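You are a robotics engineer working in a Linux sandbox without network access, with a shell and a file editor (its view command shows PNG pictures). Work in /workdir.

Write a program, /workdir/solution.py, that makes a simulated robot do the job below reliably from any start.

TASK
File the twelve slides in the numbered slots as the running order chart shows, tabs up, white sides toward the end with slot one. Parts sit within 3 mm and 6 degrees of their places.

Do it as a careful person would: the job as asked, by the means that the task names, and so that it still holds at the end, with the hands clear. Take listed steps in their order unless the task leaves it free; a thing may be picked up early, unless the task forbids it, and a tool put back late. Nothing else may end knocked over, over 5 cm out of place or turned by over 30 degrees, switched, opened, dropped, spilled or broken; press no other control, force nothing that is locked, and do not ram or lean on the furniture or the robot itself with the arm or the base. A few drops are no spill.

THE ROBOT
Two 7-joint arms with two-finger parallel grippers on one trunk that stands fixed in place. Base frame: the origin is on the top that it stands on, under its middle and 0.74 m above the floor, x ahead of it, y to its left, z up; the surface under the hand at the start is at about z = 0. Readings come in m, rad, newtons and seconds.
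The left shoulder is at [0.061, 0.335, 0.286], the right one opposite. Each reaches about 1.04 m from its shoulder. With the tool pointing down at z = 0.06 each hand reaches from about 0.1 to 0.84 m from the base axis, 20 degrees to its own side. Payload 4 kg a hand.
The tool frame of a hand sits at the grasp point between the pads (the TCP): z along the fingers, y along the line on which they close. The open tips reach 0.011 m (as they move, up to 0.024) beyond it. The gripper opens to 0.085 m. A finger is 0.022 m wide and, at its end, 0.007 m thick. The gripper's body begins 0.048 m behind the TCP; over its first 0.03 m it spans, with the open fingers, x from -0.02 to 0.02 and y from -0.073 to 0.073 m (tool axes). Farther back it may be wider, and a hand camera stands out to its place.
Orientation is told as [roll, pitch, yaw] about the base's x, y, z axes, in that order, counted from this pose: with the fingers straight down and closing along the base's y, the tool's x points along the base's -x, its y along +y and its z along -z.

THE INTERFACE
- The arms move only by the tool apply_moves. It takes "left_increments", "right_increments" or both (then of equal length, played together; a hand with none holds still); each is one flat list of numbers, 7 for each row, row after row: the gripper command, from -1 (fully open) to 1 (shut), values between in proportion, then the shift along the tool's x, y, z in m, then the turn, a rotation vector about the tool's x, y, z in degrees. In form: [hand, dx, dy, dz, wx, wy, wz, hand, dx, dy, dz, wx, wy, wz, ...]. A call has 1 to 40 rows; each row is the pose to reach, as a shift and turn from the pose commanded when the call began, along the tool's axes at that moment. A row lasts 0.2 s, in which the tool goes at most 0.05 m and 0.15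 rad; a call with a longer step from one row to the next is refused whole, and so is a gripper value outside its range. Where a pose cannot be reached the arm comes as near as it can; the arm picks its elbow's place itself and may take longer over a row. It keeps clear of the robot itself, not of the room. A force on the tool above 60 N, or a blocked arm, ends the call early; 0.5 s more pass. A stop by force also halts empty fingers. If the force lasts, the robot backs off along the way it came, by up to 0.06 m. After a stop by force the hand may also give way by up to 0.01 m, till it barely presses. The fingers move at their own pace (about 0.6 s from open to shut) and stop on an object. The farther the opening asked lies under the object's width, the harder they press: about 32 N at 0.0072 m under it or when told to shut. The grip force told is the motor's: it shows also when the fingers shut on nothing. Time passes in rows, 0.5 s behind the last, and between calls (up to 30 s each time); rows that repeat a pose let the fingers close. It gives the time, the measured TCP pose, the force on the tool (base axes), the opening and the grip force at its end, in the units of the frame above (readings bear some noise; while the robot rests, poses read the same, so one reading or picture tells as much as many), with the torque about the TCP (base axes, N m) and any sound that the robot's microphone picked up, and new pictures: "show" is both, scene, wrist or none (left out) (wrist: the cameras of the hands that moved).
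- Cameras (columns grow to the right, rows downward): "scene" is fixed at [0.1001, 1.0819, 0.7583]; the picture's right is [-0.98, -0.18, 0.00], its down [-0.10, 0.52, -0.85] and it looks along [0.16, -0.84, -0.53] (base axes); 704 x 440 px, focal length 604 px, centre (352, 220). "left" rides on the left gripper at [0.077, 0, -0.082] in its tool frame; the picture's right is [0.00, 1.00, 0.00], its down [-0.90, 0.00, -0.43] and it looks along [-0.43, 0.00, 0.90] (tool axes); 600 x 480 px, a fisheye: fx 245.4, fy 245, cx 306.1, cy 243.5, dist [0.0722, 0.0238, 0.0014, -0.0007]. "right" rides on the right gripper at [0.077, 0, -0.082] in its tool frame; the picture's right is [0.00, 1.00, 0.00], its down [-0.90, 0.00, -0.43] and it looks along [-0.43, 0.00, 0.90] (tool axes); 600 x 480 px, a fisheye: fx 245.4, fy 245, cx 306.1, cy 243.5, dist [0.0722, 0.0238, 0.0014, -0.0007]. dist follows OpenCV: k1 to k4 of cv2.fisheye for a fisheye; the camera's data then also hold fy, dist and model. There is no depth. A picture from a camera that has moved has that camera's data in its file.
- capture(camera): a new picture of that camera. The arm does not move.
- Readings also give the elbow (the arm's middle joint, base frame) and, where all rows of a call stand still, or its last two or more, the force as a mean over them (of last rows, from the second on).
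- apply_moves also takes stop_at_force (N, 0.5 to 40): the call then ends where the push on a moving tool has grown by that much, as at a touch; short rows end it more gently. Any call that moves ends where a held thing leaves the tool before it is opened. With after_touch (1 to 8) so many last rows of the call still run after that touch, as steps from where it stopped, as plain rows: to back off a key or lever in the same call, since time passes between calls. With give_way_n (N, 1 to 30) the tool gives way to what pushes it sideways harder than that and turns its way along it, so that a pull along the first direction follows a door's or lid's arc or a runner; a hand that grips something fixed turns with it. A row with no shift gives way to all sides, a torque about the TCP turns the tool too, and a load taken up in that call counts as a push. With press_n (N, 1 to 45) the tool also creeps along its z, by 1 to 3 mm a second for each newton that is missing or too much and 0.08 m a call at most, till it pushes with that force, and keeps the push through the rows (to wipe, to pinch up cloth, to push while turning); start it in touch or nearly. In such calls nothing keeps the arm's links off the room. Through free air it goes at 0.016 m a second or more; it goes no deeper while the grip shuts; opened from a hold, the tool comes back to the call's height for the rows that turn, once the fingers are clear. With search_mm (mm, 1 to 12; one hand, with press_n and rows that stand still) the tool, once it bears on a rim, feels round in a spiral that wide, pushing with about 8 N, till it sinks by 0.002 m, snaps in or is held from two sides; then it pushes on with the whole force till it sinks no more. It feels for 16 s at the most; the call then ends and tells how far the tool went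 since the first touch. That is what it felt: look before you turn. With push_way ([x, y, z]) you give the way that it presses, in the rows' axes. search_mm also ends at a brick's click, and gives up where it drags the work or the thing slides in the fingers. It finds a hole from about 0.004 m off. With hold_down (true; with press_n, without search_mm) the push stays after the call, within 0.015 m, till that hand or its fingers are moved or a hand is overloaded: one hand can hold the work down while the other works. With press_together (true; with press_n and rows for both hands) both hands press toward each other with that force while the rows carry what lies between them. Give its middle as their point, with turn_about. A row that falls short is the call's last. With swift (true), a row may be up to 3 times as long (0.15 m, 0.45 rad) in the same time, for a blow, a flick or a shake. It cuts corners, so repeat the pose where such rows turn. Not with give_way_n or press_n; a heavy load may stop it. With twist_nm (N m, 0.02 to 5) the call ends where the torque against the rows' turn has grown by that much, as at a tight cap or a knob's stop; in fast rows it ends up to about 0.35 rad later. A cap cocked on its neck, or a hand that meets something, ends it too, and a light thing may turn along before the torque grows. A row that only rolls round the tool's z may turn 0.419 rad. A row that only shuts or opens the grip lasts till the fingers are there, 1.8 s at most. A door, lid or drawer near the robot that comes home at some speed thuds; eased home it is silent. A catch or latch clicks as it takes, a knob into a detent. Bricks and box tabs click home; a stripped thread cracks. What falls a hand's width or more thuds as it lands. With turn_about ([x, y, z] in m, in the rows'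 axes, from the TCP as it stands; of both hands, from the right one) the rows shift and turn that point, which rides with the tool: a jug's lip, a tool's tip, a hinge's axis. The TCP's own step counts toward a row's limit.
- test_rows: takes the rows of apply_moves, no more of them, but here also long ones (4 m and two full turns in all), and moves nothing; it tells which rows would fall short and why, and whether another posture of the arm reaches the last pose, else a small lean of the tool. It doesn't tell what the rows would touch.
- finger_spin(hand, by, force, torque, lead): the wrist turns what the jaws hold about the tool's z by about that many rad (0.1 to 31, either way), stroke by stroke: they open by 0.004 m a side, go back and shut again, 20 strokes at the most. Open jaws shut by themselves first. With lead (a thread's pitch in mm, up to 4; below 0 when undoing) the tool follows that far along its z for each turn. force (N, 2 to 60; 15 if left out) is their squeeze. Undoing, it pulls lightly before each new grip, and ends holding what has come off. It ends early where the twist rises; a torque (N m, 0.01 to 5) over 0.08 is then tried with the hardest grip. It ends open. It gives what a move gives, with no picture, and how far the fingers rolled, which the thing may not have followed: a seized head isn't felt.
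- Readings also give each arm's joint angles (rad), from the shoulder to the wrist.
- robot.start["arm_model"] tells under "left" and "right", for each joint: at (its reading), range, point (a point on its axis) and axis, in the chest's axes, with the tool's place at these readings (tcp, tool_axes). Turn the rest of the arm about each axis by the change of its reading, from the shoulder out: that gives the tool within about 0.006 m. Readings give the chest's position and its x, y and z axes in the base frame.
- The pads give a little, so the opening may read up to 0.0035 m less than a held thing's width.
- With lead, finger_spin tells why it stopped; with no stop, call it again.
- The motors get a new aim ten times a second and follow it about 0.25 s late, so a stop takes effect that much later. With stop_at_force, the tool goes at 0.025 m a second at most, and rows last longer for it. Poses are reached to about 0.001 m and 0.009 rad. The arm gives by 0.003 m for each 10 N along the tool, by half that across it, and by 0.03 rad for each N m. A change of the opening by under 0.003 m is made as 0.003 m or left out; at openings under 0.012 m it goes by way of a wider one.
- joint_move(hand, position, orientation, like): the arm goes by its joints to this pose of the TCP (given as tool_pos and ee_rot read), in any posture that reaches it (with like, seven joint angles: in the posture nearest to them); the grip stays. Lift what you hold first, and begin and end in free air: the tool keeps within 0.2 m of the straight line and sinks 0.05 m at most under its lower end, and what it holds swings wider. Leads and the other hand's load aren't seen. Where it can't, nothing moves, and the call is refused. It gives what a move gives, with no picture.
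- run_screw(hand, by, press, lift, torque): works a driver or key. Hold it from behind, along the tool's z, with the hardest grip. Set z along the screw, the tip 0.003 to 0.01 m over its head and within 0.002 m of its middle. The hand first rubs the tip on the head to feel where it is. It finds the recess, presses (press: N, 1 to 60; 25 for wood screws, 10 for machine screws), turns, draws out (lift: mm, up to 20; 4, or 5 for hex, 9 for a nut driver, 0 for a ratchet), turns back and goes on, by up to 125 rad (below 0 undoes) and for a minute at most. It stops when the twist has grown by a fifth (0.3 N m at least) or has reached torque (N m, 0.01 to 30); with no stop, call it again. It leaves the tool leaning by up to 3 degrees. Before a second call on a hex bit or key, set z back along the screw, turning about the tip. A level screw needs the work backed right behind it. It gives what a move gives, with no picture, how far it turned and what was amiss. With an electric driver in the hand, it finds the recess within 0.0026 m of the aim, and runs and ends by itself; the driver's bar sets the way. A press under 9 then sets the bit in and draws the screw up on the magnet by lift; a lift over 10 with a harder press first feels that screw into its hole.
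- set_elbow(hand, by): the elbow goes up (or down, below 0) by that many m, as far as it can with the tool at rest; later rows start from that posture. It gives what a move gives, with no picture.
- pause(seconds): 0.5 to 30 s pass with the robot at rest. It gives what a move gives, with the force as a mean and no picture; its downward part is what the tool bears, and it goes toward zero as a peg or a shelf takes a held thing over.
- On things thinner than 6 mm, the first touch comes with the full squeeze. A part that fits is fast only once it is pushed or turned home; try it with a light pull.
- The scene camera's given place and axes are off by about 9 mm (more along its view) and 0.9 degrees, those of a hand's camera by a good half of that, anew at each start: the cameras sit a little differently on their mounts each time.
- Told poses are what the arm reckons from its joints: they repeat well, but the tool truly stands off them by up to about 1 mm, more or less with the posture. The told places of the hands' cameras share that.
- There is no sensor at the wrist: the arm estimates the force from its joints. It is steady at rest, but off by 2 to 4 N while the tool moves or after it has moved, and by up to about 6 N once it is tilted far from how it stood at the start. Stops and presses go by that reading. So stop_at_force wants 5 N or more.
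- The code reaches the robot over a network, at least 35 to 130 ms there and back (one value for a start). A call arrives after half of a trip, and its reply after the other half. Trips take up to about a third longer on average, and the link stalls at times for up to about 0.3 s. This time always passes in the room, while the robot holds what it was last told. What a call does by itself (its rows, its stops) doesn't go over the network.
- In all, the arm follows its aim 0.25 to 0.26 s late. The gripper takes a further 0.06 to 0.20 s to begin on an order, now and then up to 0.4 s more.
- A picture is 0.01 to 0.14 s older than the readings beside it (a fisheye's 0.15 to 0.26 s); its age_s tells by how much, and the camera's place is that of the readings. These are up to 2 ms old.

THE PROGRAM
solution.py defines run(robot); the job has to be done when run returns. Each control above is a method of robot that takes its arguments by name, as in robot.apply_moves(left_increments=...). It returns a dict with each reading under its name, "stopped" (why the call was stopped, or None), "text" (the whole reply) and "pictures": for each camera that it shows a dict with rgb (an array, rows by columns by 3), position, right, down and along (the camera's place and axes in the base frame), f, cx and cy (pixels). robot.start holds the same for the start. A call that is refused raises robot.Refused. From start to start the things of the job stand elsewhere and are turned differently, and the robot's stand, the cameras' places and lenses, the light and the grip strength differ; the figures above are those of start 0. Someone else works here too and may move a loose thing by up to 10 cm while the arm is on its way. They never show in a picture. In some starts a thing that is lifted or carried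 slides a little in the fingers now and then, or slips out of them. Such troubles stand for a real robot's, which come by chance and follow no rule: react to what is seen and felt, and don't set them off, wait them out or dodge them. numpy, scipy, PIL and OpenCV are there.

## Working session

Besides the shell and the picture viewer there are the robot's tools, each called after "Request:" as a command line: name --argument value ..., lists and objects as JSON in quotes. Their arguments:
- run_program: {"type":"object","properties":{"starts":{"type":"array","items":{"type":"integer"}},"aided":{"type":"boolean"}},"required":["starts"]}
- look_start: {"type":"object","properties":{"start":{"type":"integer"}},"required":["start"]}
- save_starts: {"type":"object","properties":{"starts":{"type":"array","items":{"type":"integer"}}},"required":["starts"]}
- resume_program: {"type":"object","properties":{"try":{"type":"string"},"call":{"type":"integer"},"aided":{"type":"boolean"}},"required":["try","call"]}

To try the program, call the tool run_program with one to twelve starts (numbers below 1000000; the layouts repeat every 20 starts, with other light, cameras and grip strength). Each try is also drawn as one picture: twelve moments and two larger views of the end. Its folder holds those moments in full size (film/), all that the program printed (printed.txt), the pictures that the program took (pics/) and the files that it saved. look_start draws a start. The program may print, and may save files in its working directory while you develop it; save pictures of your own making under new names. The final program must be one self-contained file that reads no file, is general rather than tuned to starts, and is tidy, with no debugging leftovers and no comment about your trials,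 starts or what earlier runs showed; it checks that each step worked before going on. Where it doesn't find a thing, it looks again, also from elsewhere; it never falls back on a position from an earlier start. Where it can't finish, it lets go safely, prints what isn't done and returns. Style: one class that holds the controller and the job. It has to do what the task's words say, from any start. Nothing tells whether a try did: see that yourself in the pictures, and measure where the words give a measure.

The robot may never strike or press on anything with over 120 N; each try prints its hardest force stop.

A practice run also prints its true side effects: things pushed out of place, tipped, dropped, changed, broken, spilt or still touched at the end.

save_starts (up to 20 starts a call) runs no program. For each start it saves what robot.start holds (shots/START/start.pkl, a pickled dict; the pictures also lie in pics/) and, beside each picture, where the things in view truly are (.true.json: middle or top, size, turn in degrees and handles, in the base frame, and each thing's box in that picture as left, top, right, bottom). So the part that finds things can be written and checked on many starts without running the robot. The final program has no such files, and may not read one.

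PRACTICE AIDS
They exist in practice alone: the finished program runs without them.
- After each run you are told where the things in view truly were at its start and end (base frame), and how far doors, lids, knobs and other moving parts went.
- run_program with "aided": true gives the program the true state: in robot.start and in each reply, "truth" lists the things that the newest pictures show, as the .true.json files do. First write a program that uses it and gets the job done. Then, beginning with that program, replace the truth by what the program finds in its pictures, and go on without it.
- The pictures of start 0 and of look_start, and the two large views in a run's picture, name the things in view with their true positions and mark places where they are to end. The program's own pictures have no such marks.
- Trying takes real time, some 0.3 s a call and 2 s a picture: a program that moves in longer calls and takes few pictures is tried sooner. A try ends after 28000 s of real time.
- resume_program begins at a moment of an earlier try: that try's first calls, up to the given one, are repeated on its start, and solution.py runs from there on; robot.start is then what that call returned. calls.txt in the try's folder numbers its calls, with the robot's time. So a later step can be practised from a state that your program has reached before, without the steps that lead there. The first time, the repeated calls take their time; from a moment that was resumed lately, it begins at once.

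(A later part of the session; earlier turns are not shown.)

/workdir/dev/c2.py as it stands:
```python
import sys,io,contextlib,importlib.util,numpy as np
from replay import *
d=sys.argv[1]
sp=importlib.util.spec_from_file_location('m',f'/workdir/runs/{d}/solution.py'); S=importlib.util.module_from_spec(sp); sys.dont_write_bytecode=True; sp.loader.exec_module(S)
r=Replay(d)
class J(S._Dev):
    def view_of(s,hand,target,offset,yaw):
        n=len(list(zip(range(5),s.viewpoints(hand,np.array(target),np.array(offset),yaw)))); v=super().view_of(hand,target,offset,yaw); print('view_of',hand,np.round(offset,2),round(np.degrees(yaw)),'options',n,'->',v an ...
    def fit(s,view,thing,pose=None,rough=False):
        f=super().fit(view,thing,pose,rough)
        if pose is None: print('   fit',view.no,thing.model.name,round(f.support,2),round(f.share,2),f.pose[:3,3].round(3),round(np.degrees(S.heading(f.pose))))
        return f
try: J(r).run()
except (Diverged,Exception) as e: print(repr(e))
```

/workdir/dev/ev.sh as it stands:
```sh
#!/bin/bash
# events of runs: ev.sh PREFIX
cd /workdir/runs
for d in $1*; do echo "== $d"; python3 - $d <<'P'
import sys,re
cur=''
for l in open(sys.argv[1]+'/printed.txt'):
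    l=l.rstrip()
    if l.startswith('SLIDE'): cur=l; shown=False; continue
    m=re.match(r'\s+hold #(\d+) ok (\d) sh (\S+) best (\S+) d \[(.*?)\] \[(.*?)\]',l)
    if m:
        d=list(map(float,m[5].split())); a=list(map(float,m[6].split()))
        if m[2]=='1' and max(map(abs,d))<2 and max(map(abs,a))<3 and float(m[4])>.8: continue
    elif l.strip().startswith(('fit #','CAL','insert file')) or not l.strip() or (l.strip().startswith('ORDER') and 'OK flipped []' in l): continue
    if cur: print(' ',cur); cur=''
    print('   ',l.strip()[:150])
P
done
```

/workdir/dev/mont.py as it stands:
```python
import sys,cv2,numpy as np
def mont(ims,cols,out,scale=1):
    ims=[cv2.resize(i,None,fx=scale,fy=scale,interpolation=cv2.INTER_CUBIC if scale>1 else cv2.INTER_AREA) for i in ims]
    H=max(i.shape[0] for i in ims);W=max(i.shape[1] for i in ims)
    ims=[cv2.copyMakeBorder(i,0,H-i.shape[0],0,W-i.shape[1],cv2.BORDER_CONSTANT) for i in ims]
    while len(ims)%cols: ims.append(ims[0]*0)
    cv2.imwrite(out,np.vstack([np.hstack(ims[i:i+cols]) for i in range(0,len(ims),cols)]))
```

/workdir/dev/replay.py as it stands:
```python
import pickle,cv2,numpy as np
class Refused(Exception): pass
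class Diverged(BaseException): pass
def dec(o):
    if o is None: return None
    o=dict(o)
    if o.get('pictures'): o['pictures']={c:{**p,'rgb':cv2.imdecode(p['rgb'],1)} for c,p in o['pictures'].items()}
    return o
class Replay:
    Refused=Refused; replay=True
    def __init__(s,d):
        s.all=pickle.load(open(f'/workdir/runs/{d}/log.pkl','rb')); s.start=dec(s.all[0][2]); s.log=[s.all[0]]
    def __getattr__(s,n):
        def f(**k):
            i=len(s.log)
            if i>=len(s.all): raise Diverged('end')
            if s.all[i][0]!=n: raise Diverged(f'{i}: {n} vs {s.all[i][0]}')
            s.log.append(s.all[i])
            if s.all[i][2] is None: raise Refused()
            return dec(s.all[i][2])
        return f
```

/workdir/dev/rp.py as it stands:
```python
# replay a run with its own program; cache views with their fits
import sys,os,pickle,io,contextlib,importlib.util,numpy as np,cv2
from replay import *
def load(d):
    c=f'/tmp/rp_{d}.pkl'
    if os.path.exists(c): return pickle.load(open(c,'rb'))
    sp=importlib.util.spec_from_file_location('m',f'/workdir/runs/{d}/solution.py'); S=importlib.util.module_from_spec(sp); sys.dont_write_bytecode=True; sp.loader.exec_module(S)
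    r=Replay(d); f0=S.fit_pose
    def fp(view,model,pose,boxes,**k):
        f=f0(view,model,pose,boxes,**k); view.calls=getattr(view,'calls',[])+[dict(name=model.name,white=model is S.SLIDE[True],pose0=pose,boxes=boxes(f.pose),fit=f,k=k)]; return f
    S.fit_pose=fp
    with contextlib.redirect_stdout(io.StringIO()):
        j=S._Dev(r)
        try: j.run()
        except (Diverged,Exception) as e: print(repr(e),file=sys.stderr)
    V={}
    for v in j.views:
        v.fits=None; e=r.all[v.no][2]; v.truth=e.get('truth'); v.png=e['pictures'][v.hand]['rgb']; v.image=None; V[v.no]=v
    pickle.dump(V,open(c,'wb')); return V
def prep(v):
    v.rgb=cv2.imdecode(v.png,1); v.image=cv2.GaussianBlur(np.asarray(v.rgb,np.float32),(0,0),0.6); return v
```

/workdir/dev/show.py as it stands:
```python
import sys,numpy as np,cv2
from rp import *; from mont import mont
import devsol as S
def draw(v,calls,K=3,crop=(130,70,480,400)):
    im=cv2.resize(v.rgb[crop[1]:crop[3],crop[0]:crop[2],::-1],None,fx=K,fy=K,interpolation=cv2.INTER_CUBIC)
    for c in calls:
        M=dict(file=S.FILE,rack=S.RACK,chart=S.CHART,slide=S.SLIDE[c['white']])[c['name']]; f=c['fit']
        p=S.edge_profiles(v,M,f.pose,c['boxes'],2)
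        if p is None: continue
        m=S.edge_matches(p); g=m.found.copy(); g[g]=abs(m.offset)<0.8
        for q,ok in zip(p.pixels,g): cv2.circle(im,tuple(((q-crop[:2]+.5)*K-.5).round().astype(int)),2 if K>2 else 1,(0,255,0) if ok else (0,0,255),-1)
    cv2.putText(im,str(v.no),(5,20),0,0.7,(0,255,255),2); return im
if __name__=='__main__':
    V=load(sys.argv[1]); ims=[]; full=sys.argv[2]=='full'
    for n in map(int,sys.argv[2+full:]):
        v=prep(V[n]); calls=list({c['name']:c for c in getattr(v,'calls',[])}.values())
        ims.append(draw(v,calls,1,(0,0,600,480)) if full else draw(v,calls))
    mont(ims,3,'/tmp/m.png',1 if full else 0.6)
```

Request:
run_program --starts '[11,13,14,15,16,17,18,19,22,26,28]' --aided true

```text
start 11: the program ran to its end; ended at 445 s after 312 calls; force stops 0; side effects: none; picture: runs/013_start11/film.png
truly, at the start (base frame, m): slide file middle [0.206, -0.095, 0.019], turned -30.0 degrees; lightning slide middle [0.317, -0.307, 0.031], turned -114.0 degrees; rainbow slide middle [0.284, 0.078, 0.031], turned -61.0 degrees; sunset slide middle [0.376, -0.333, 0.055], turned -114.0 degrees; moon slide middle [0.3, 0.181, 0.055], turned -61.0 degrees; lighthouse slide middle [0.205, 0.222, 0.031], turned -61.0 degrees; mountain slide middle [0.408, -0.258, 0.055], turned -114.0 degrees; oak slide middle [0.34, 0.109, 0.055], turned -61.0 degrees; sailboat slide middle [0.343, -0.408, 0.055], turned -114.0 degrees; dunes slide middle [0.244, 0.15, 0.031], turned -61.0 degrees; barn slide middle [0.35, -0.232, 0.031], turned -114.0 degrees; bridge slide middle [0.261, 0.253, 0.055], turned -61.0 degrees; sunflower slide middle [0.284, -0.383, 0.031], turned -114.0 degrees; running order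 chart middle [0.567, -0.037, 0.133], turned -87.0 degrees; pen pot middle [0.59, -0.55, 0.049], turned -90.0 degrees; viewing rack middle [0.346, -0.32, 0.02], turned -114.0 degrees
truly, at the end (base frame, m): slide file middle [0.206, -0.095, 0.019], turned -29.0 degrees; lightning slide middle [0.153, -0.052, 0.031], turned -119.0 degrees; rainbow slide middle [0.161, -0.056, 0.031], turned -119.0 degrees; sunset slide middle [0.168, -0.061, 0.031], turned -119.0 degrees; moon slide middle [0.176, -0.065, 0.031], turned -119.0 degrees; lighthouse slide middle [0.184, -0.07, 0.031], turned -119.0 degrees; mountain slide middle [0.192, -0.074, 0.031], turned -119.0 degrees; oak slide middle [0.2, -0.079, 0.031], turned -119.0 degrees; sailboat slide middle [0.208, -0.083, 0.031], turned -119.0 degrees; dunes slide middle [0.216, -0.088, 0.031], turned -119.0 degrees; barn slide middle [0.223, -0.092, 0.031], turned -119.0 degrees; bridge slide middle [0.231, -0.097, 0.031], turned -119.0 degrees; sunflower slide middle [0.239, -0.101, 0.031], turned -119.0 degrees; pen pot middle [0.59, -0.55, 0.049], turned -90.0 degrees

start 13: the program ran to its end; ended at 516 s after 319 calls; force stops 0; side effects: none; picture: runs/013_start13/film.png
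truly, at the start (base frame, m): slide file middle [0.232, 0.003, 0.019], turned 99.0 degrees; lightning slide middle [0.247, -0.318, 0.031], turned -118.0 degrees; rainbow slide middle [0.324, 0.215, 0.031], turned -97.0 degrees; sunset slide middle [0.304, -0.348, 0.055], turned -118.0 degrees; moon slide middle [0.398, 0.289, 0.055], turned -97.0 degrees; lighthouse slide middle [0.344, 0.378, 0.031], turned -97.0 degrees; mountain slide middle [0.342, -0.275, 0.055], turned -118.0 degrees; oak slide middle [0.388, 0.208, 0.055], turned -97.0 degrees; sailboat slide middle [0.265, -0.42, 0.055], turned -118.0 degrees; dunes slide middle [0.334, 0.297, 0.031], turned -97.0 degrees; barn slide middle [0.286, -0.245, 0.031], turned -118.0 degrees; bridge slide middle [0.407, 0.371, 0.055], turned -97.0 degrees; sunflower slide middle [0.209, -0.39, 0.031], turned -118.0 degrees; running order chart middle [0.622, -0.014, 0.133], turned -87.0 degrees; viewing rack middle [0.276, -0.333, 0.02], turned -118.0 degrees; pen pot middle [0.69, -0.5, 0.049], turned -90.0 degrees
truly, at the end (base frame, m): slide file middle [0.232, 0.003, 0.019], turned 99.0 degrees; lightning slide middle [0.232, -0.066, 0.031], turned 9.0 degrees; rainbow slide middle [0.23, -0.057, 0.031], turned 9.0 degrees; sunset slide middle [0.229, -0.048, 0.031], turned 9.0 degrees; moon slide middle [0.227, -0.04, 0.031], turned 9.0 degrees; lighthouse slide middle [0.226, -0.03, 0.031], turned 9.0 degrees; mountain slide middle [0.224, -0.022, 0.031], turned 9.0 degrees; oak slide middle [0.223, -0.012, 0.031], turned 9.0 degrees; sailboat slide middle [0.221, -0.004, 0.031], turned 9.0 degrees; dunes slide middle [0.22, 0.005, 0.031], turned 9.0 degrees; barn slide middle [0.219, 0.014, 0.031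], turned 9.0 degrees; bridge slide middle [0.217, 0.023, 0.031], turned 9.0 degrees; sunflower slide middle [0.216, 0.032, 0.031], turned 9.0 degrees; viewing rack middle [0.276, -0.333, 0.02], turned -118.0 degrees

start 14: the program ran to its end; ended at 437 s after 311 calls; force stops 0; side effects: none; picture: runs/013_start14/film.png
truly, at the start (base frame, m): slide file middle [0.179, -0.009, 0.019], turned -75.0 degrees; lightning slide middle [0.307, -0.043, 0.031], turned -81.0 degrees; rainbow slide middle [0.276, 0.317, 0.031], turned -62.0 degrees; sunset slide middle [0.37, -0.033, 0.055], turned -81.0 degrees; moon slide middle [0.293, 0.419, 0.055], turned -62.0 degrees; lighthouse slide middle [0.198, 0.461, 0.031], turned -62.0 degrees; mountain slide middle [0.357, 0.048, 0.055], turned -81.0 degrees; oak slide middle [0.332, 0.347, 0.055], turned -62.0 degrees; sailboat slide middle [0.383, -0.114, 0.055], turned -81.0 degrees; dunes slide middle [0.237, 0.389, 0.031], turned -62.0 degrees; barn slide middle [0.294, 0.038, 0.031], turned -81.0 degrees; bridge slide middle [0.254, 0.492, 0.055], turned -62.0 degrees; sunflower slide middle [0.32, -0.124, 0.031], turned -81.0 degrees; viewing rack middle [0.339, -0.038, 0.02], turned -81.0 degrees; running order chart middle [0.617, 0.117, 0.133], turned -87.0 degrees; viewing rack middle [0.265, 0.404, 0.02], turned -62.0 degrees
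truly, at the end (base frame, m): slide file middle [0.178, -0.009, 0.019], turned -75.0 degrees; lightning slide middle [0.172, 0.059, 0.031], turned -165.0 degrees; rainbow slide middle [0.326, 0.201, 0.002], turned -93.0 degrees; sunset slide middle [0.176, 0.042, 0.031], turned -165.0 degrees; moon slide middle [0.179, 0.033, 0.031], turned -166.0 degrees; lighthouse slide middle [0.181, 0.025, 0.031], turned -165.0 degrees; mountain slide middle [0.183, 0.016, 0.031], turned -165.0 degrees; oak slide middle [0.185, 0.008, 0.031], turned -165.0 degrees; sailboat slide middle [0.188, -0.001, 0.031], turned -165.0 degrees; dunes slide middle [0.19, -0.01, 0.031], turned -165.0 degrees; barn slide middle [0.192, -0.019, 0.031], turned -165.0 degrees; bridge slide middle [0.194, -0.028, 0.031], turned -165.0 degrees; sunflower slide middle [0.198, -0.036, 0.031], turned -165.0 degrees; viewing rack middle [0.265, 0.404, 0.02], turned -62.0 degrees

start 15: the program ran to its end; ended at 519 s after 327 calls; force stops 0; side effects: none; picture: runs/013_start15/film.png
truly, at the start (base frame, m): slide file middle [0.261, 0.053, 0.019], turned 101.0 degrees; lightning slide middle [0.212, -0.189, 0.031], turned -116.0 degrees; rainbow slide middle [0.266, 0.201, 0.031], turned -91.0 degrees; sunset slide middle [0.269, -0.217, 0.055], turned -116.0 degrees; moon slide middle [0.332, 0.282, 0.055], turned -91.0 degrees; lighthouse slide middle [0.27, 0.365, 0.031], turned -91.0 degrees; mountain slide middle [0.305, -0.144, 0.055], turned -116.0 degrees; oak slide middle [0.33, 0.2, 0.055], turned -91.0 degrees; sailboat slide middle [0.233, -0.291, 0.055], turned -116.0 degrees; dunes slide middle [0.268, 0.283, 0.031], turned -91.0 degrees; barn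 slide middle [0.248, -0.115, 0.031], turned -116.0 degrees; bridge slide middle [0.334, 0.364, 0.055], turned -91.0 degrees; sunflower slide middle [0.176, -0.263, 0.031], turned -116.0 degrees; running order chart middle [0.504, 0.143, 0.133], turned -90.0 degrees; pen pot middle [0.54, -0.4, 0.049], turned -90.0 degrees; viewing rack middle [0.3, 0.283, 0.02], turned -91.0 degrees
truly, at the end (base frame, m): slide file middle [0.261, 0.053, 0.019], turned 101.0 degrees; lightning slide middle [0.263, -0.016, 0.031], turned 11.0 degrees; rainbow slide middle [0.261, -0.007, 0.031], turned 11.0 degrees; sunset slide middle [0.259, 0.002, 0.031], turned 11.0 degrees; moon slide middle [0.258, 0.011, 0.031], turned 11.0 degrees; lighthouse slide middle [0.256, 0.019, 0.031], turned 11.0 degrees; mountain slide middle [0.254, 0.028, 0.031], turned 11.0 degrees; oak slide middle [0.253, 0.037, 0.031], turned 11.0 degrees; sailboat slide middle [0.251, 0.046, 0.031], turned 11.0 degrees; dunes slide middle [0.249, 0.055, 0.031], turned 11.0 degrees; barn slide middle [0.248, 0.064, 0.031], turned 11.0 degrees; bridge slide middle [0.246, 0.073, 0.031], turned 11.0 degrees; sunflower slide middle [0.244, 0.081, 0.031], turned 11.0 degrees; magnifying glass middle [0.52, 0.54, 0.009], turned -70.0 degrees

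start 16: the program ran to its end; ended at 431 s after 308 calls; force stops 0; side effects: none; picture: runs/013_start16/film.png
truly, at the start (base frame, m): slide file middle [0.292, -0.009, 0.019], turned -1.0 degrees; lightning slide middle [0.397, -0.192, 0.031], turned -88.0 degrees; rainbow slide middle [0.401, 0.126, 0.031], turned -97.0 degrees; sunset slide middle [0.461, -0.19, 0.055], turned -88.0 degrees; moon slide middle [0.475, 0.2, 0.055], turned -97.0 degrees; lighthouse slide middle [0.421, 0.289, 0.031], turned -97.0 degrees; mountain slide middle [0.458, -0.108, 0.055], turned -88.0 degrees; oak slide middle [0.465, 0.118, 0.055], turned -97.0 degrees; sailboat slide middle [0.464, -0.272, 0.055], turned -88.0 degrees; dunes slide middle [0.411, 0.208, 0.031], turned -97.0 degrees; barn slide middle [0.394, -0.11, 0.031], turned -88.0 degrees; bridge slide middle [0.485, 0.281, 0.055], turned -97.0 degrees; sunflower slide middle [0.4, -0.274, 0.031], turned -88.0 degrees; viewing rack middle [0.429, -0.191, 0.02], turned -88.0 degrees; pen pot middle [0.64, -0.45, 0.049], turned -90.0 degrees; viewing rack middle [0.443, 0.204, 0.02], turned -97.0 degrees
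truly, at the end (base frame, m): slide file middle [0.292, -0.01, 0.019], turned -1.0 degrees; lightning slide middle [0.224, 0.003, 0.031], turned -91.0 degrees; rainbow slide middle [0.234, 0.002, 0.031], turned -91.0 degrees; sunset slide middle [0.242, 0.002, 0.031], turned -91.0 degrees; moon slide middle [0.251, 0.002, 0.031], turned -91.0 degrees; lighthouse slide middle [0.26, 0.002, 0.031], turned -91.0 degrees; mountain slide middle [0.269, 0.002, 0.031], turned -91.0 degrees; oak slide middle [0.278, 0.001, 0.031], turned -91.0 degrees; sailboat slide middle [0.287, 0.001, 0.031], turned -91.0 degrees; dunes slide middle [0.297, 0.002, 0.031], turned -91.0 degrees; barn slide middle [0.305, 0.001, 0.031], turned -91.0 degrees; bridge slide middle [0.314, 0.001, 0.031], turned -91.0 degrees; sunflower slide middle [0.408, -0.272, 0.041], turned -176.0 degrees

start 17: the program ran to its end; ended at 472 s after 316 calls; force stops 0; side effects: none; picture: runs/013_start17/film.png
truly, at the start (base frame, m): slide file middle [0.397, 0.005, 0.019], turned -28.0 degrees; lightning slide middle [0.387, -0.297, 0.031], turned -72.0 degrees; rainbow slide middle [0.266, 0.137, 0.031], turned -78.0 degrees; sunset slide middle [0.448, -0.277, 0.055], turned -72.0 degrees; moon slide middle [0.311, 0.231, 0.055], turned -78.0 degrees; lighthouse slide middle [0.232, 0.298, 0.031], turned -78.0 degrees; mountain slide middle [0.422, -0.199, 0.055], turned -72.0 degrees; oak slide middle [0.328, 0.151, 0.055], turned -78.0 degrees; sailboat slide middle [0.474, -0.355, 0.055], turned -72.0 degrees; dunes slide middle [0.249, 0.218, 0.031], turned -78.0 degrees; barn slide middle [0.362, -0.219, 0.031], turned -72.0 degrees; bridge slide middle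 [0.294, 0.311, 0.055], turned -78.0 degrees; sunflower slide middle [0.413, -0.375, 0.031], turned -72.0 degrees; running order chart middle [0.657, 0.014, 0.133], turned -97.0 degrees; viewing rack middle [0.418, -0.287, 0.02], turned -72.0 degrees; viewing rack middle [0.28, 0.224, 0.02], turned -78.0 degrees
truly, at the end (base frame, m): slide file middle [0.397, 0.005, 0.019], turned -28.0 degrees; rainbow slide middle [0.35, 0.043, 0.031], turned -118.0 degrees; moon slide middle [0.366, 0.034, 0.031], turned -118.0 degrees; lighthouse slide middle [0.375, 0.03, 0.031], turned -118.0 degrees; mountain slide middle [0.383, 0.026, 0.031], turned -118.0 degrees; oak slide middle [0.39, 0.021, 0.031], turned -118.0 degrees; dunes slide middle [0.407, 0.013, 0.031], turned -118.0 degrees; bridge slide middle [0.423, 0.004, 0.031], turned -118.0 degrees

start 18: the program ran to its end; ended at 487 s after 315 calls; force stops 0; side effects: none; picture: runs/013_start18/film.png
truly, at the start (base frame, m): slide file middle [0.217, -0.029, 0.019], turned 75.0 degrees; lightning slide middle [0.185, -0.364, 0.031], turned -78.0 degrees; rainbow slide middle [0.375, 0.049, 0.031], turned -102.0 degrees; sunset slide middle [0.248, -0.351, 0.055], turned -78.0 degrees; moon slide middle [0.454, 0.116, 0.055], turned -102.0 degrees; lighthouse slide middle [0.409, 0.209, 0.031], turned -102.0 degrees; mountain slide middle [0.232, -0.271, 0.055], turned -78.0 degrees; oak slide middle [0.437, 0.035, 0.055], turned -102.0 degrees; sailboat slide middle [0.265, -0.432, 0.055], turned -78.0 degrees; dunes slide middle [0.392, 0.129, 0.031], turned -102.0 degrees; barn slide middle [0.169, -0.284, 0.031], turned -78.0 degrees; bridge slide middle [0.471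, 0.196, 0.055], turned -102.0 degrees; sunflower slide middle [0.202, -0.444, 0.031], turned -78.0 degrees; running order chart middle [0.619, -0.05, 0.133], turned -90.0 degrees; pen pot middle [0.64, -0.55, 0.049], turned -90.0 degrees; viewing rack middle [0.423, 0.122, 0.02], turned -102.0 degrees
truly, at the end (base frame, m): slide file middle [0.217, -0.029, 0.019], turned 75.0 degrees; lightning slide middle [0.189, -0.091, 0.031], turned -15.0 degrees; rainbow slide middle [0.192, -0.083, 0.031], turned -15.0 degrees; sunset slide middle [0.194, -0.074, 0.031], turned -15.0 degrees; moon slide middle [0.196, -0.065, 0.031], turned -15.0 degrees; lighthouse slide middle [0.199, -0.056, 0.031], turned -15.0 degrees; mountain slide middle [0.201, -0.048, 0.031], turned -15.0 degrees; oak slide middle [0.203, -0.039, 0.031], turned -15.0 degrees; sailboat slide middle [0.206, -0.03, 0.031], turned -15.0 degrees; dunes slide middle [0.208, -0.022, 0.031], turned -15.0 degrees; barn slide middle [0.21, -0.013, 0.031], turned -15.0 degrees; bridge slide middle [0.212, -0.004, 0.031], turned -15.0 degrees; sunflower slide middle [0.215, 0.005, 0.031], turned -14.0 degrees; viewing rack middle [0.217, -0.358, 0.02], turned -78.0 degrees

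start 19: the program ran to its end; ended at 548 s after 349 calls; force stops 0; side effects: sf sunflower is still touched; picture: runs/013_start19/film.png
truly, at the start (base frame, m): slide file middle [0.273, 0.044, 0.019], turned 75.0 degrees; lightning slide middle [0.181, -0.215, 0.031], turned -67.0 degrees; rainbow slide middle [0.198, 0.196, 0.031], turned -78.0 degrees; sunset slide middle [0.24, -0.19, 0.055], turned -67.0 degrees; moon slide middle [0.243, 0.289, 0.055], turned -78.0 degrees; lighthouse slide middle [0.164, 0.357, 0.031], turned -78.0 degrees; mountain slide middle [0.208, -0.114, 0.055], turned -67.0 degrees; oak slide middle [0.26, 0.209, 0.055], turned -78.0 degrees; sailboat slide middle [0.272, -0.265, 0.055], turned -67.0 degrees; dunes slide middle [0.181, 0.276, 0.031], turned -78.0 degrees; barn slide middle [0.149, -0.139, 0.031], turned -67.0 degrees; bridge slide middle [0.227, 0.37, 0.055], turned -78.0 degrees; sunflower slide middle [0.213, -0.29, 0.031], turned -67.0 degrees; running order chart middle [0.591, 0.133, 0.133], turned -93.0 degrees; pen pot middle [0.64, -0.45, 0.049], turned -90.0 degrees; viewing rack middle [0.211, -0.202, 0.02], turned -67.0 degrees
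truly, at the end (base frame, m): slide file middle [0.273, 0.044, 0.019], turned 75.0 degrees; lightning slide middle [0.244, -0.018, 0.031], turned -15.0 degrees; rainbow slide middle [0.247, -0.01, 0.031], turned -15.0 degrees; sunset slide middle [0.25, -0.001, 0.031], turned -15.0 degrees; moon slide middle [0.252, 0.007, 0.031], turned -15.0 degrees; lighthouse slide middle [0.254, 0.016, 0.031], turned -15.0 degrees; mountain slide middle [0.256, 0.025, 0.031], turned -15.0 degrees; oak slide middle [0.258, 0.034, 0.031], turned -15.0 degrees; sailboat slide middle [0.262, 0.042, 0.031], turned -15.0 degrees; dunes slide middle [0.263, 0.051, 0.031], turned -15.0 degrees; barn slide middle [0.091, -0.146, 0.002], turned -75.0 degrees; bridge slide middle [0.268, 0.069, 0.031], turned -15.0 degrees; sunflower slide middle [0.226, 0.687, 0.231], turned -25.0 degrees

start 22: the program ran to its end; ended at 613 s after 383 calls; force stops 0; side effects: none; picture: runs/013_start22/film.png
truly, at the start (base frame, m): slide file middle [0.163, 0.189, 0.019], turned 22.0 degrees; lightning slide middle [0.35, -0.111, 0.031], turned -121.0 degrees; rainbow slide middle [0.354, 0.299, 0.031], turned -102.0 degrees; sunset slide middle [0.405, -0.144, 0.055], turned -121.0 degrees; moon slide middle [0.433, 0.366, 0.055], turned -102.0 degrees; lighthouse slide middle [0.388, 0.46, 0.031], turned -102.0 degrees; mountain slide middle [0.447, -0.074, 0.055], turned -121.0 degrees; oak slide middle [0.416, 0.286, 0.055], turned -102.0 degrees; sailboat slide middle [0.363, -0.215, 0.055], turned -121.0 degrees; dunes slide middle [0.371, 0.379, 0.031], turned -102.0 degrees; barn slide middle [0.393, -0.041, 0.031], turned -121.0 degrees; bridge slide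 middle [0.451, 0.446, 0.055], turned -102.0 degrees; sunflower slide middle [0.308, -0.181, 0.031], turned -121.0 degrees; viewing rack middle [0.378, -0.128, 0.02], turned -121.0 degrees; viewing rack middle [0.402, 0.373, 0.02], turned -102.0 degrees; running order chart middle [0.6, 0.084, 0.133], turned -90.0 degrees
truly, at the end (base frame, m): slide file middle [0.163, 0.189, 0.019], turned 22.0 degrees; lightning slide middle [0.097, 0.174, 0.031], turned -68.0 degrees; rainbow slide middle [0.105, 0.177, 0.031], turned -68.0 degrees; sunset slide middle [0.113, 0.18, 0.031], turned -68.0 degrees; moon slide middle [0.122, 0.184, 0.031], turned -68.0 degrees; lighthouse slide middle [0.13, 0.187, 0.031], turned -68.0 degrees; mountain slide middle [0.138, 0.19, 0.031], turned -68.0 degrees; oak slide middle [0.147, 0.194, 0.031], turned -68.0 degrees; sailboat slide middle [0.155, 0.197, 0.031], turned -68.0 degrees; dunes slide middle [0.163, 0.201, 0.031], turned -68.0 degrees; barn slide middle [0.172, 0.204, 0.031], turned -68.0 degrees; bridge slide middle [0.18, 0.207, 0.031], turned -68.0 degrees; sunflower slide middle [0.188, 0.211, 0.031], turned -68.0 degrees; viewing rack middle [0.402, 0.373, 0.02], turned -102.0 degrees

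start 26: the program ran to its end; ended at 507 s after 343 calls; force stops 0; side effects: none; picture: runs/013_start26/film.png
truly, at the start (base frame, m): slide file middle [0.145, 0.055, 0.019], turned 104.0 degrees; lightning slide middle [0.295, -0.223, 0.031], turned -86.0 degrees; rainbow slide middle [0.364, 0.172, 0.031], turned -96.0 degrees; sunset slide middle [0.358, -0.218, 0.055], turned -86.0 degrees; moon slide middle [0.436, 0.247, 0.055], turned -96.0 degrees; lighthouse slide middle [0.381, 0.335, 0.031], turned -96.0 degrees; mountain slide middle [0.352, -0.137, 0.055], turned -86.0 degrees; oak slide middle [0.428, 0.165, 0.055], turned -96.0 degrees; sailboat slide middle [0.364, -0.3, 0.055], turned -86.0 degrees; dunes slide middle [0.373, 0.253, 0.031], turned -96.0 degrees; barn slide middle [0.289, -0.141, 0.031], turned -86.0 degrees; bridge slide middle [0.445, 0.328, 0.055], turned -96.0 degrees; sunflower slide middle [0.301, -0.305, 0.031], turned -86.0 degrees; running order chart middle [0.598, -0.053, 0.133], turned -87.0 degrees; viewing rack middle [0.405, 0.25, 0.02], turned -96.0 degrees; viewing rack middle [0.326, -0.221, 0.02], turned -86.0 degrees
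truly, at the end (base frame, m): slide file middle [0.145, 0.055, 0.019], turned 105.0 degrees; lightning slide middle [0.152, -0.014, 0.031], turned 14.0 degrees; rainbow slide middle [0.15, -0.005, 0.031], turned 14.0 degrees; sunset slide middle [0.147, 0.004, 0.031], turned 15.0 degrees; moon slide middle [0.145, 0.013, 0.031], turned 15.0 degrees; lighthouse slide middle [0.143, 0.022, 0.031], turned 15.0 degrees; mountain slide middle [0.141, 0.03, 0.031], turned 14.0 degrees; oak slide middle [0.138, 0.039, 0.031], turned 15.0 degrees; sailboat slide middle [0.136, 0.047, 0.031], turned 14.0 degrees; dunes slide middle [0.134, 0.057, 0.031], turned 15.0 degrees; barn slide middle [0.131, 0.065, 0.031], turned 15.0 degrees; bridge slide middle [0.129, 0.073, 0.031], turned 15.0 degrees; sunflower slide middle [0.127, 0.082, 0.031], turned 15.0 degrees

start 28: the program ran to its end; ended at 110 s after 62 calls; force stops 0; side effects: none; picture: runs/013_start28/film.png
truly, at the start (base frame, m): slide file middle [0.064, 0.151, 0.019], turned 81.0 degrees; lightning slide middle [0.13, -0.119, 0.031], turned -82.0 degrees; rainbow slide middle [0.277, 0.157, 0.031], turned -110.0 degrees; sunset slide middle [0.194, -0.11, 0.055], turned -82.0 degrees; moon slide middle [0.365, 0.213, 0.055], turned -110.0 degrees; lighthouse slide middle [0.332, 0.311, 0.031], turned -110.0 degrees; mountain slide middle [0.182, -0.029, 0.055], turned -82.0 degrees; oak slide middle [0.337, 0.135, 0.055], turned -110.0 degrees; sailboat slide middle [0.205, -0.191, 0.055], turned -82.0 degrees; dunes slide middle [0.304, 0.234, 0.031], turned -110.0 degrees; barn slide middle [0.118, -0.038, 0.031], turned -82.0 degrees; bridge slide middle [0.392,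 0.29, 0.055], turned -110.0 degrees; sunflower slide middle [0.142, -0.2, 0.031], turned -82.0 degrees; viewing rack middle [0.335, 0.223, 0.02], turned -110.0 degrees; running order chart middle [0.564, 0.074, 0.133], turned -94.0 degrees; viewing rack middle [0.162, -0.114, 0.02], turned -82.0 degrees
truly, at the end (base frame, m): slide file middle [0.064, 0.151, 0.019], turned 81.0 degrees; lightning slide middle [0.13, -0.119, 0.031], turned -82.0 degrees; rainbow slide middle [0.277, 0.157, 0.031], turned -110.0 degrees; sunset slide middle [0.194, -0.11, 0.055], turned -82.0 degrees; moon slide middle [0.365, 0.213, 0.055], turned -110.0 degrees; lighthouse slide middle [0.332, 0.311, 0.031], turned -110.0 degrees; mountain slide middle [0.182, -0.029, 0.055], turned -82.0 degrees; oak slide middle [0.337, 0.135, 0.055], turned -110.0 degrees; sailboat slide middle [0.205, -0.191, 0.055], turned -82.0 degrees; dunes slide middle [0.304, 0.234, 0.031], turned -110.0 degrees; barn slide middle [0.118, -0.038, 0.031], turned -82.0 degrees; bridge slide middle [0.392, 0.29, 0.055], turned -110.0 degrees; sunflower slide middle [0.142, -0.2, 0.031], turned -82.0 degrees
```

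```bash
cd /workdir/dev; sed -i "s/float(m\[4\])>.8/float(m[4])>.68/" ev.sh; ./ev.sh 013 | grep -v "~~\|File \"\|joint_move" | cut -c1-125
```

```text
== 013_start11
  SLIDE 1 call 49 right dark lean -10 t 92
    hold #63 ok 1 sh 0.68 best 0.68 d [-0.2 -0.3 -0.2] [-0.2 -0.1  0. ]
  SLIDE 12 call 291 right dark lean -10 t 411
    cpu 22.0 calls 313
== 013_start13
  SLIDE 12 call 298 right dark lean -19 t 478
    cpu 21.0 calls 320
== 013_start14
  SLIDE 2 call 77 left dark lean -10 t 120
    [87] stop: stopped in row 12 (left hand): the held thing left the tool; the commanded pose is now the measured one
    SOUND ['heard: thud']
    FAIL 2 lost call 88
  SLIDE 5 call 136 left dark lean -19 t 196
    hold #147 ok 1 sh 0.55 best 0.98 d [ 0.  -0.  -5.1] [0.2 0.3 0.1]
  SLIDE 12 call 290 left dark lean 0 t 401
    cpu 20.1 calls 312
== 013_start15
  SLIDE 12 call 306 left dark lean 0 t 482
    cpu 22.9 calls 328
== 013_start16
  SLIDE 1 call 49 left white lean 0 t 87
    hold #60 ok 1 sh 0.98 best 0.98 d [-0.1 -0.4 -4.8] [-0.1  0.1 -0. ]
  SLIDE 6 call 159 left dark lean 0 t 228
    hold #173 ok 1 sh 0.75 best 0.94 d [-0.1  0.6 -5.6] [ 0.  -0.1 -0.1]
  SLIDE 7 call 181 left dark lean 0 t 255
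    hold #189 ok 1 sh 0.98 best 0.98 d [ 0.3 -0.  -5.2] [0.5 0.2 0.1]
  SLIDE 8 call 204 right dark lean 0 t 287
    hold #212 ok 1 sh 0.96 best 0.96 d [ 0.2 -0.5 -2.6] [-0.1  0.2  0.3]
  SLIDE 12 call 294 right dark lean 0 t 408
    [304] stop: stopped in row 6 (right hand): the held thing left the tool; the commanded pose is now the measured one
    SOUND ['heard: thud']
    FAIL 12 lost call 305
    cpu 20.4 calls 309
== 013_start17
  SLIDE 12 call 295 right dark lean 0 t 435
    cpu 20.6 calls 317
== 013_start18
  SLIDE 1 call 46 right dark lean -28 t 79
    hold #54 ok 0 sh 0.55 best 0.57 d [-0.  0. -0.] [-0. -0.  0.]
  SLIDE 6 call 157 left white lean 0 t 235
    hold #169 ok 1 sh 0.98 best 0.98 d [-0.1 -0.2 -4.5] [-0.3  0.2  0.1]
  SLIDE 8 call 203 right dark lean -10 t 308
    hold #214 ok 1 sh 0.95 best 0.95 d [-0.6  0.8 -2.6] [-0.2  0.3  0.1]
  SLIDE 9 call 225 right dark lean 0 t 338
    hold #236 ok 1 sh 0.99 best 0.99 d [-0.9  0.6 -2.7] [-0.2  0.4  0. ]
  SLIDE 11 call 272 right dark lean 0 t 416
    hold #283 ok 1 sh 0.60 best 0.93 d [-0.4  0.4 -5.4] [ 0.  -0.1 -0.2]
  SLIDE 12 call 294 right dark lean -19 t 450
    hold #308 ok 1 sh 0.57 best 0.62 d [-0.6  0.2 -0.2] [ 0.1  0.4 -0.1]
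    cpu 20.4 calls 316
== 013_start19
  SLIDE 1 call 50 left white lean -10 t 87
    hold #58 ok 1 sh 0.89 best 0.89 d [ 0.8  0.6 -2. ] [-0. -0.  0.]
  SLIDE 8 call 211 left white lean 0 t 349
    [228] stop: stopped in row 4 (left hand): the force on the tool changed by as much as was asked; the commanded pose now l
    [233] stop: stopped in row 4 (left hand): the force on the tool changed by as much as was asked; the commanded pose now l
  SLIDE 10 call 269 left white lean 0 t 440
    [279] stop: stopped in row 5 (left hand): the held thing left the tool; the commanded pose is now the measured one
    SOUND ['heard: thud']
    FAIL 10 lost call 280
  SLIDE 12 call 306 left dark lean 0 t 493
    hold #317 ok 1 sh 0.54 best 0.60 d [  0.2   0.2 -14.4] [ 0.1 -3.1 -0.1]
    hold #320 ok 0 sh 0.50 best 0.52 d [0. 0. 0.] [ 0. -0.  0.]
    hold #324 ok 0 sh 0.48 best 0.50 d [0. 0. 0.] [ 0. -0.  0.]
    hold #327 ok 1 sh 0.57 best 0.57 d [ 0.4 -0.2 -0.5] [-0.4 -3.   0. ]
    The file is not where it was; looking for it.
    hold #333 ok 0 sh 0.43 best 0.47 d [ 0. -0. -0.] [-0.  0.  0.]
    hold #336 ok 0 sh 0.46 best 0.48 d [ 0. -0. -0.] [-0.  0.  0.]
    hold #339 ok 0 sh 0.42 best 0.45 d [ 0. -0. -0.] [-0.  0.  0.]
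    hold #342 ok 0 sh 0.46 best 0.48 d [ 0. -0. -0.] [-0.  0.  0.]
    hold #345 ok 0 sh 0.46 best 0.48 d [ 0. -0. -0.] [-0.  0.  0.]
    hold #348 ok 0 sh 0.45 best 0.48 d [ 0. -0. -0.] [-0.  0.  0.]
    FAIL 12 slide 12 would not go into its slot call 349
    Traceback (most recent call last):
    j = _Dev(r); j.run()
    self.file_slide(slide)
    try: _fs(s, slide)
    raise RuntimeError(f"slide {slide.number + 1} would not go into its slot")
    RuntimeError: slide 12 would not go into its slot
    cpu 22.0 calls 350
== 013_start22
  SLIDE 4 call 118 left dark lean -19 t 202
    The file is not where it was; looking for it.
  SLIDE 5 call 170 left dark lean -19 t 286
    The file is not where it was; looking for it.
  SLIDE 9 call 288 left dark lean -28 t 464
    [304] stop: stopped in row 4 (left hand): the force on the tool changed by as much as was asked; the commanded pose now l
  SLIDE 11 call 339 left dark lean -28 t 541
    hold #353 ok 1 sh 0.68 best 0.68 d [ 0.2  0.2 -0.2] [ 0.  -0.2 -0.1]
  SLIDE 12 call 362 right dark lean 0 t 574
    cpu 25.3 calls 384
== 013_start26
  SLIDE 8 call 205 right dark lean -10 t 308
    [221] stop: stopped in row 4 (right hand): the force on the tool changed by as much as was asked; the commanded pose now 
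  SLIDE 11 call 277 left dark lean 0 t 407
    insert rack 1 call 287
  SLIDE 12 call 322 right dark lean -10 t 470
    cpu 21.7 calls 344
== 013_start28
    The rack is not where it was; looking for it.
    The rack is not where it was; looking for it.
    The rack is not where it was; looking for it.
    Traceback (most recent call last):
    j = _Dev(r); j.run()
    self.survey()
    _VERB = False; super().survey(); _VERB = True
    self.study_slides(hand, rack, self.study_rack(hand, rack))
    raise RuntimeError(f"the {hand} camera could not be calibrated")
    RuntimeError: the left camera could not be calibrated
    cpu 12.8 calls 63
```

```bash
cd /workdir/dev; python3 - <<'E'
s=open('c2.py').read()
s=s.replace("def fit(s,view,thing,pose=None,rough=False):","def fit(s,view,thing,ranges,pose=None):").replace("super().fit(view,thing,pose,rough)","super().fit(view,thing,ranges,pose)")
open('c2.py','w').write(s)
E
python3 c2.py 013_start28 2>&1 | cut -c1-150 | head -14; grep -B4 -A3 "not where" ../runs/013_start22/printed.txt | cut -c1-110 | head -20; python3 show.py 013_start19 314 317 324 333 2>&1 | tail -3
```

```text
view_of left [-0.09  0.03  0.19] 341 options 5 -> 9
   fit 9 rack 0.39 0.62 [ 0.338  0.235 -0.001] 161
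view_of left [-0.01 -0.03  0.28] 421 options 5 -> 12
   fit 12 rack 0.47 0.81 [0.346 0.229 0.004] 161
view_of left [ 0.09 -0.05  0.18] 441 options 5 -> 15
   fit 15 rack 0.0 0.46 [ 0.344  0.228 -0.012] 161
view_of left [ 0.1  -0.    0.18] 256 options 5 -> 18
   fit 18 rack 0.0 0.5 [ 0.328  0.22  -0.011] 161
view_of left [-0.02  0.04  0.15] 241 options 5 -> 21
   fit 21 rack 0.0 0.67 [0.337 0.233 0.008] 161
  CAL left False 1 [0. 0. 0.] [0. 0. 0.] [0.3391 0.2218] 71.2
The rack is not where it was; looking for it.
view_of left [0.   0.   0.28] 159 options 5 -> 24
view_of left [-0.09  0.03  0.19] 341 options 5 -> 27
   hold #129 ok 1 sh 0.69 best 0.69 d [-0.1  0.1  0.2] [ 0.2 -0.1 -0.1]
   fit #129 file pin 1.00 sh 1.00 n 47 d [ 1.8 -1.8  0.3] [-0.1  0.   0.3]
   fit #129 file pin 1.00 sh 1.00 n 47 d [ 1.6 -2.   0.2] [-0.1 -0.   0.5]
   fit #129 file pin 1.00 sh 1.00 n 47 d [ 1.8 -2.3  0.1] [-0.7  0.1  0.5]
The file is not where it was; looking for it.
   fit #132 file pin 1.00 sh 1.00 n 180 d [-2.1 -2.5  0.8] [-0.2 -1.3 -1.7]
   fit #132 file pin 0.16 sh 0.44 n 84 d [-6.  -3.4  2.6] [-0.  -0.1 -1.7]
   fit #132 file pin 0.14 sh 0.20 n 34 d [ 2.5  7.7 13.6] [-0.  -0.4 -1.9]
--
   hold #181 ok 1 sh 0.89 best 0.89 d [ 0.1 -0.2 -0. ] [ 0.  -0.3 -0.2]
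   fit #181 file pin 1.00 sh 1.00 n 48 d [ 1.4 -2.3  0.7] [-0.1 -0.  -0.1]
   fit #181 file pin 1.00 sh 1.00 n 47 d [ 0.9 -2.7  0.5] [-0.1 -0.   0.4]
   fit #181 file pin 1.00 sh 1.00 n 48 d [ 1.2 -3.   0.4] [-1.   0.1  0.3]
The file is not where it was; looking for it.
   fit #184 file pin 1.00 sh 1.00 n 178 d [-2.3 -3.1  0.8] [-0.3 -1.3 -1.7]
   fit #184 file pin 0.11 sh 0.41 n 81 d [-5.9 -3.9  2.8] [-0.1 -0.1 -1.7]
   fit #184 file pin 0.00 sh 0.00 n 0 d [ 19.2 -11.8 -36.6] [ 2.   0.2 -2.7]
RuntimeError('slide 12 would not go into its slot')
```

View /tmp/m.png

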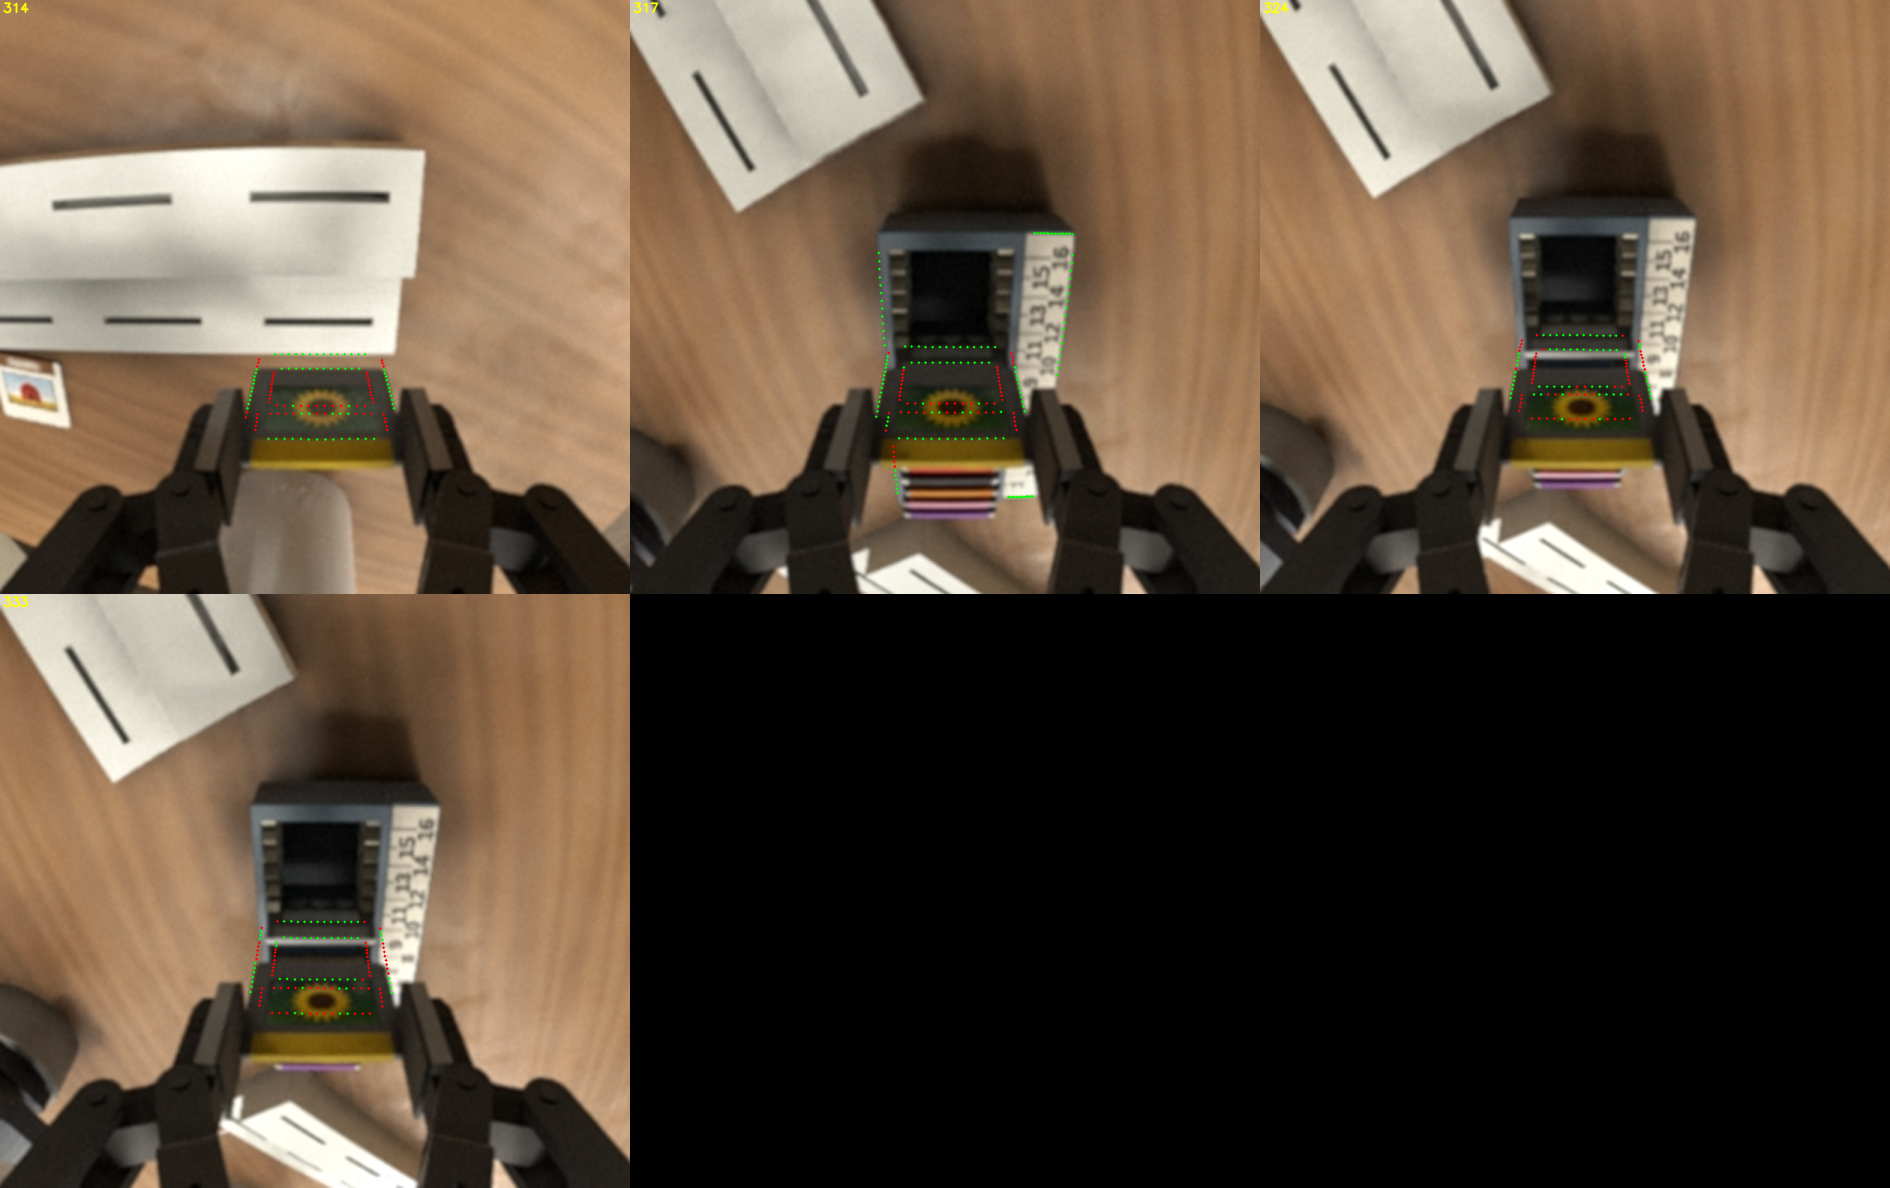

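```bash
cd /workdir/dev; python3 - <<'E'
import pickle,cv2,numpy as np
from mont import mont
ims=[]
for d,n,name in (('013_start14',88,'rainbow'),('013_start16',305,'sunflower'),('013_start19',280,'barn'),('011_start8',233,'sailboat'),('011_start6',169,'lighthouse'),('013_start28',12,'oak')):
    L=pickle.load(open(f'/workdir/runs/{d}/log.pkl','rb'))
    i=next(i for i in range(n,len(L)) if L[i][0]=='capture'); o=L[i][2]; p=list(o['pictures'].values())[0]
    print(d,i,[t for t in o['truth'] if name in t['name']], np.round(p['position'],2))
    ims.append(cv2.imdecode(p['rgb'],1)[...,::-1].copy())
mont(ims,3,'/tmp/m.png',1)
E
```

```text
013_start14 90 [{'name': 'rainbow slide', 'centre': [0.326, 0.201, 0.002], 'size': [0.05, 0.003, 0.05], 'yaw': -93.0, 'tilt': 90, 'foot_top_z': [0.0, 0.003]}] [0.33 0.08 0.32]
013_start16 307 [{'name': 'sunflower slide', 'centre': [0.408, -0.272, 0.041], 'size': [0.05, 0.003, 0.05], 'yaw': -176.0, 'tilt': 90, 'foot_top_z': [0.016, 0.066]}] [ 0.48 -0.16  0.33]
013_start19 282 [{'name': 'barn slide', 'centre': [0.091, -0.146, 0.002], 'size': [0.05, 0.003, 0.05], 'yaw': -75.0, 'tilt': 90, 'foot_top_z': [0.0, 0.003]}] [ 0.16 -0.11  0.33]
011_start8 235 [{'name': 'sailboat slide', 'centre': [0.136, 0.084, 0.002], 'size': [0.05, 0.003, 0.05], 'yaw': 155.0, 'tilt': 90, 'foot_top_z': [0.0, 0.003]}] [0.06 0.01 0.28]
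011_start6 169 [{'name': 'lighthouse slide', 'centre': [0.106, 0.157, 0.002], 'size': [0.05, 0.003, 0.05], 'yaw': 14.0, 'tilt': 90, 'foot_top_z': [0.0, 0.003]}] [0.13 0.06 0.31]
013_start28 12 [{'name': 'oak slide', 'centre': [0.337, 0.135, 0.055], 'size': [0.05, 0.003, 0.05], 'yaw': -110.0, 'tilt': 0, 'foot_top_z': [0.03, 0.08]}] [0.33 0.19 0.31]
```

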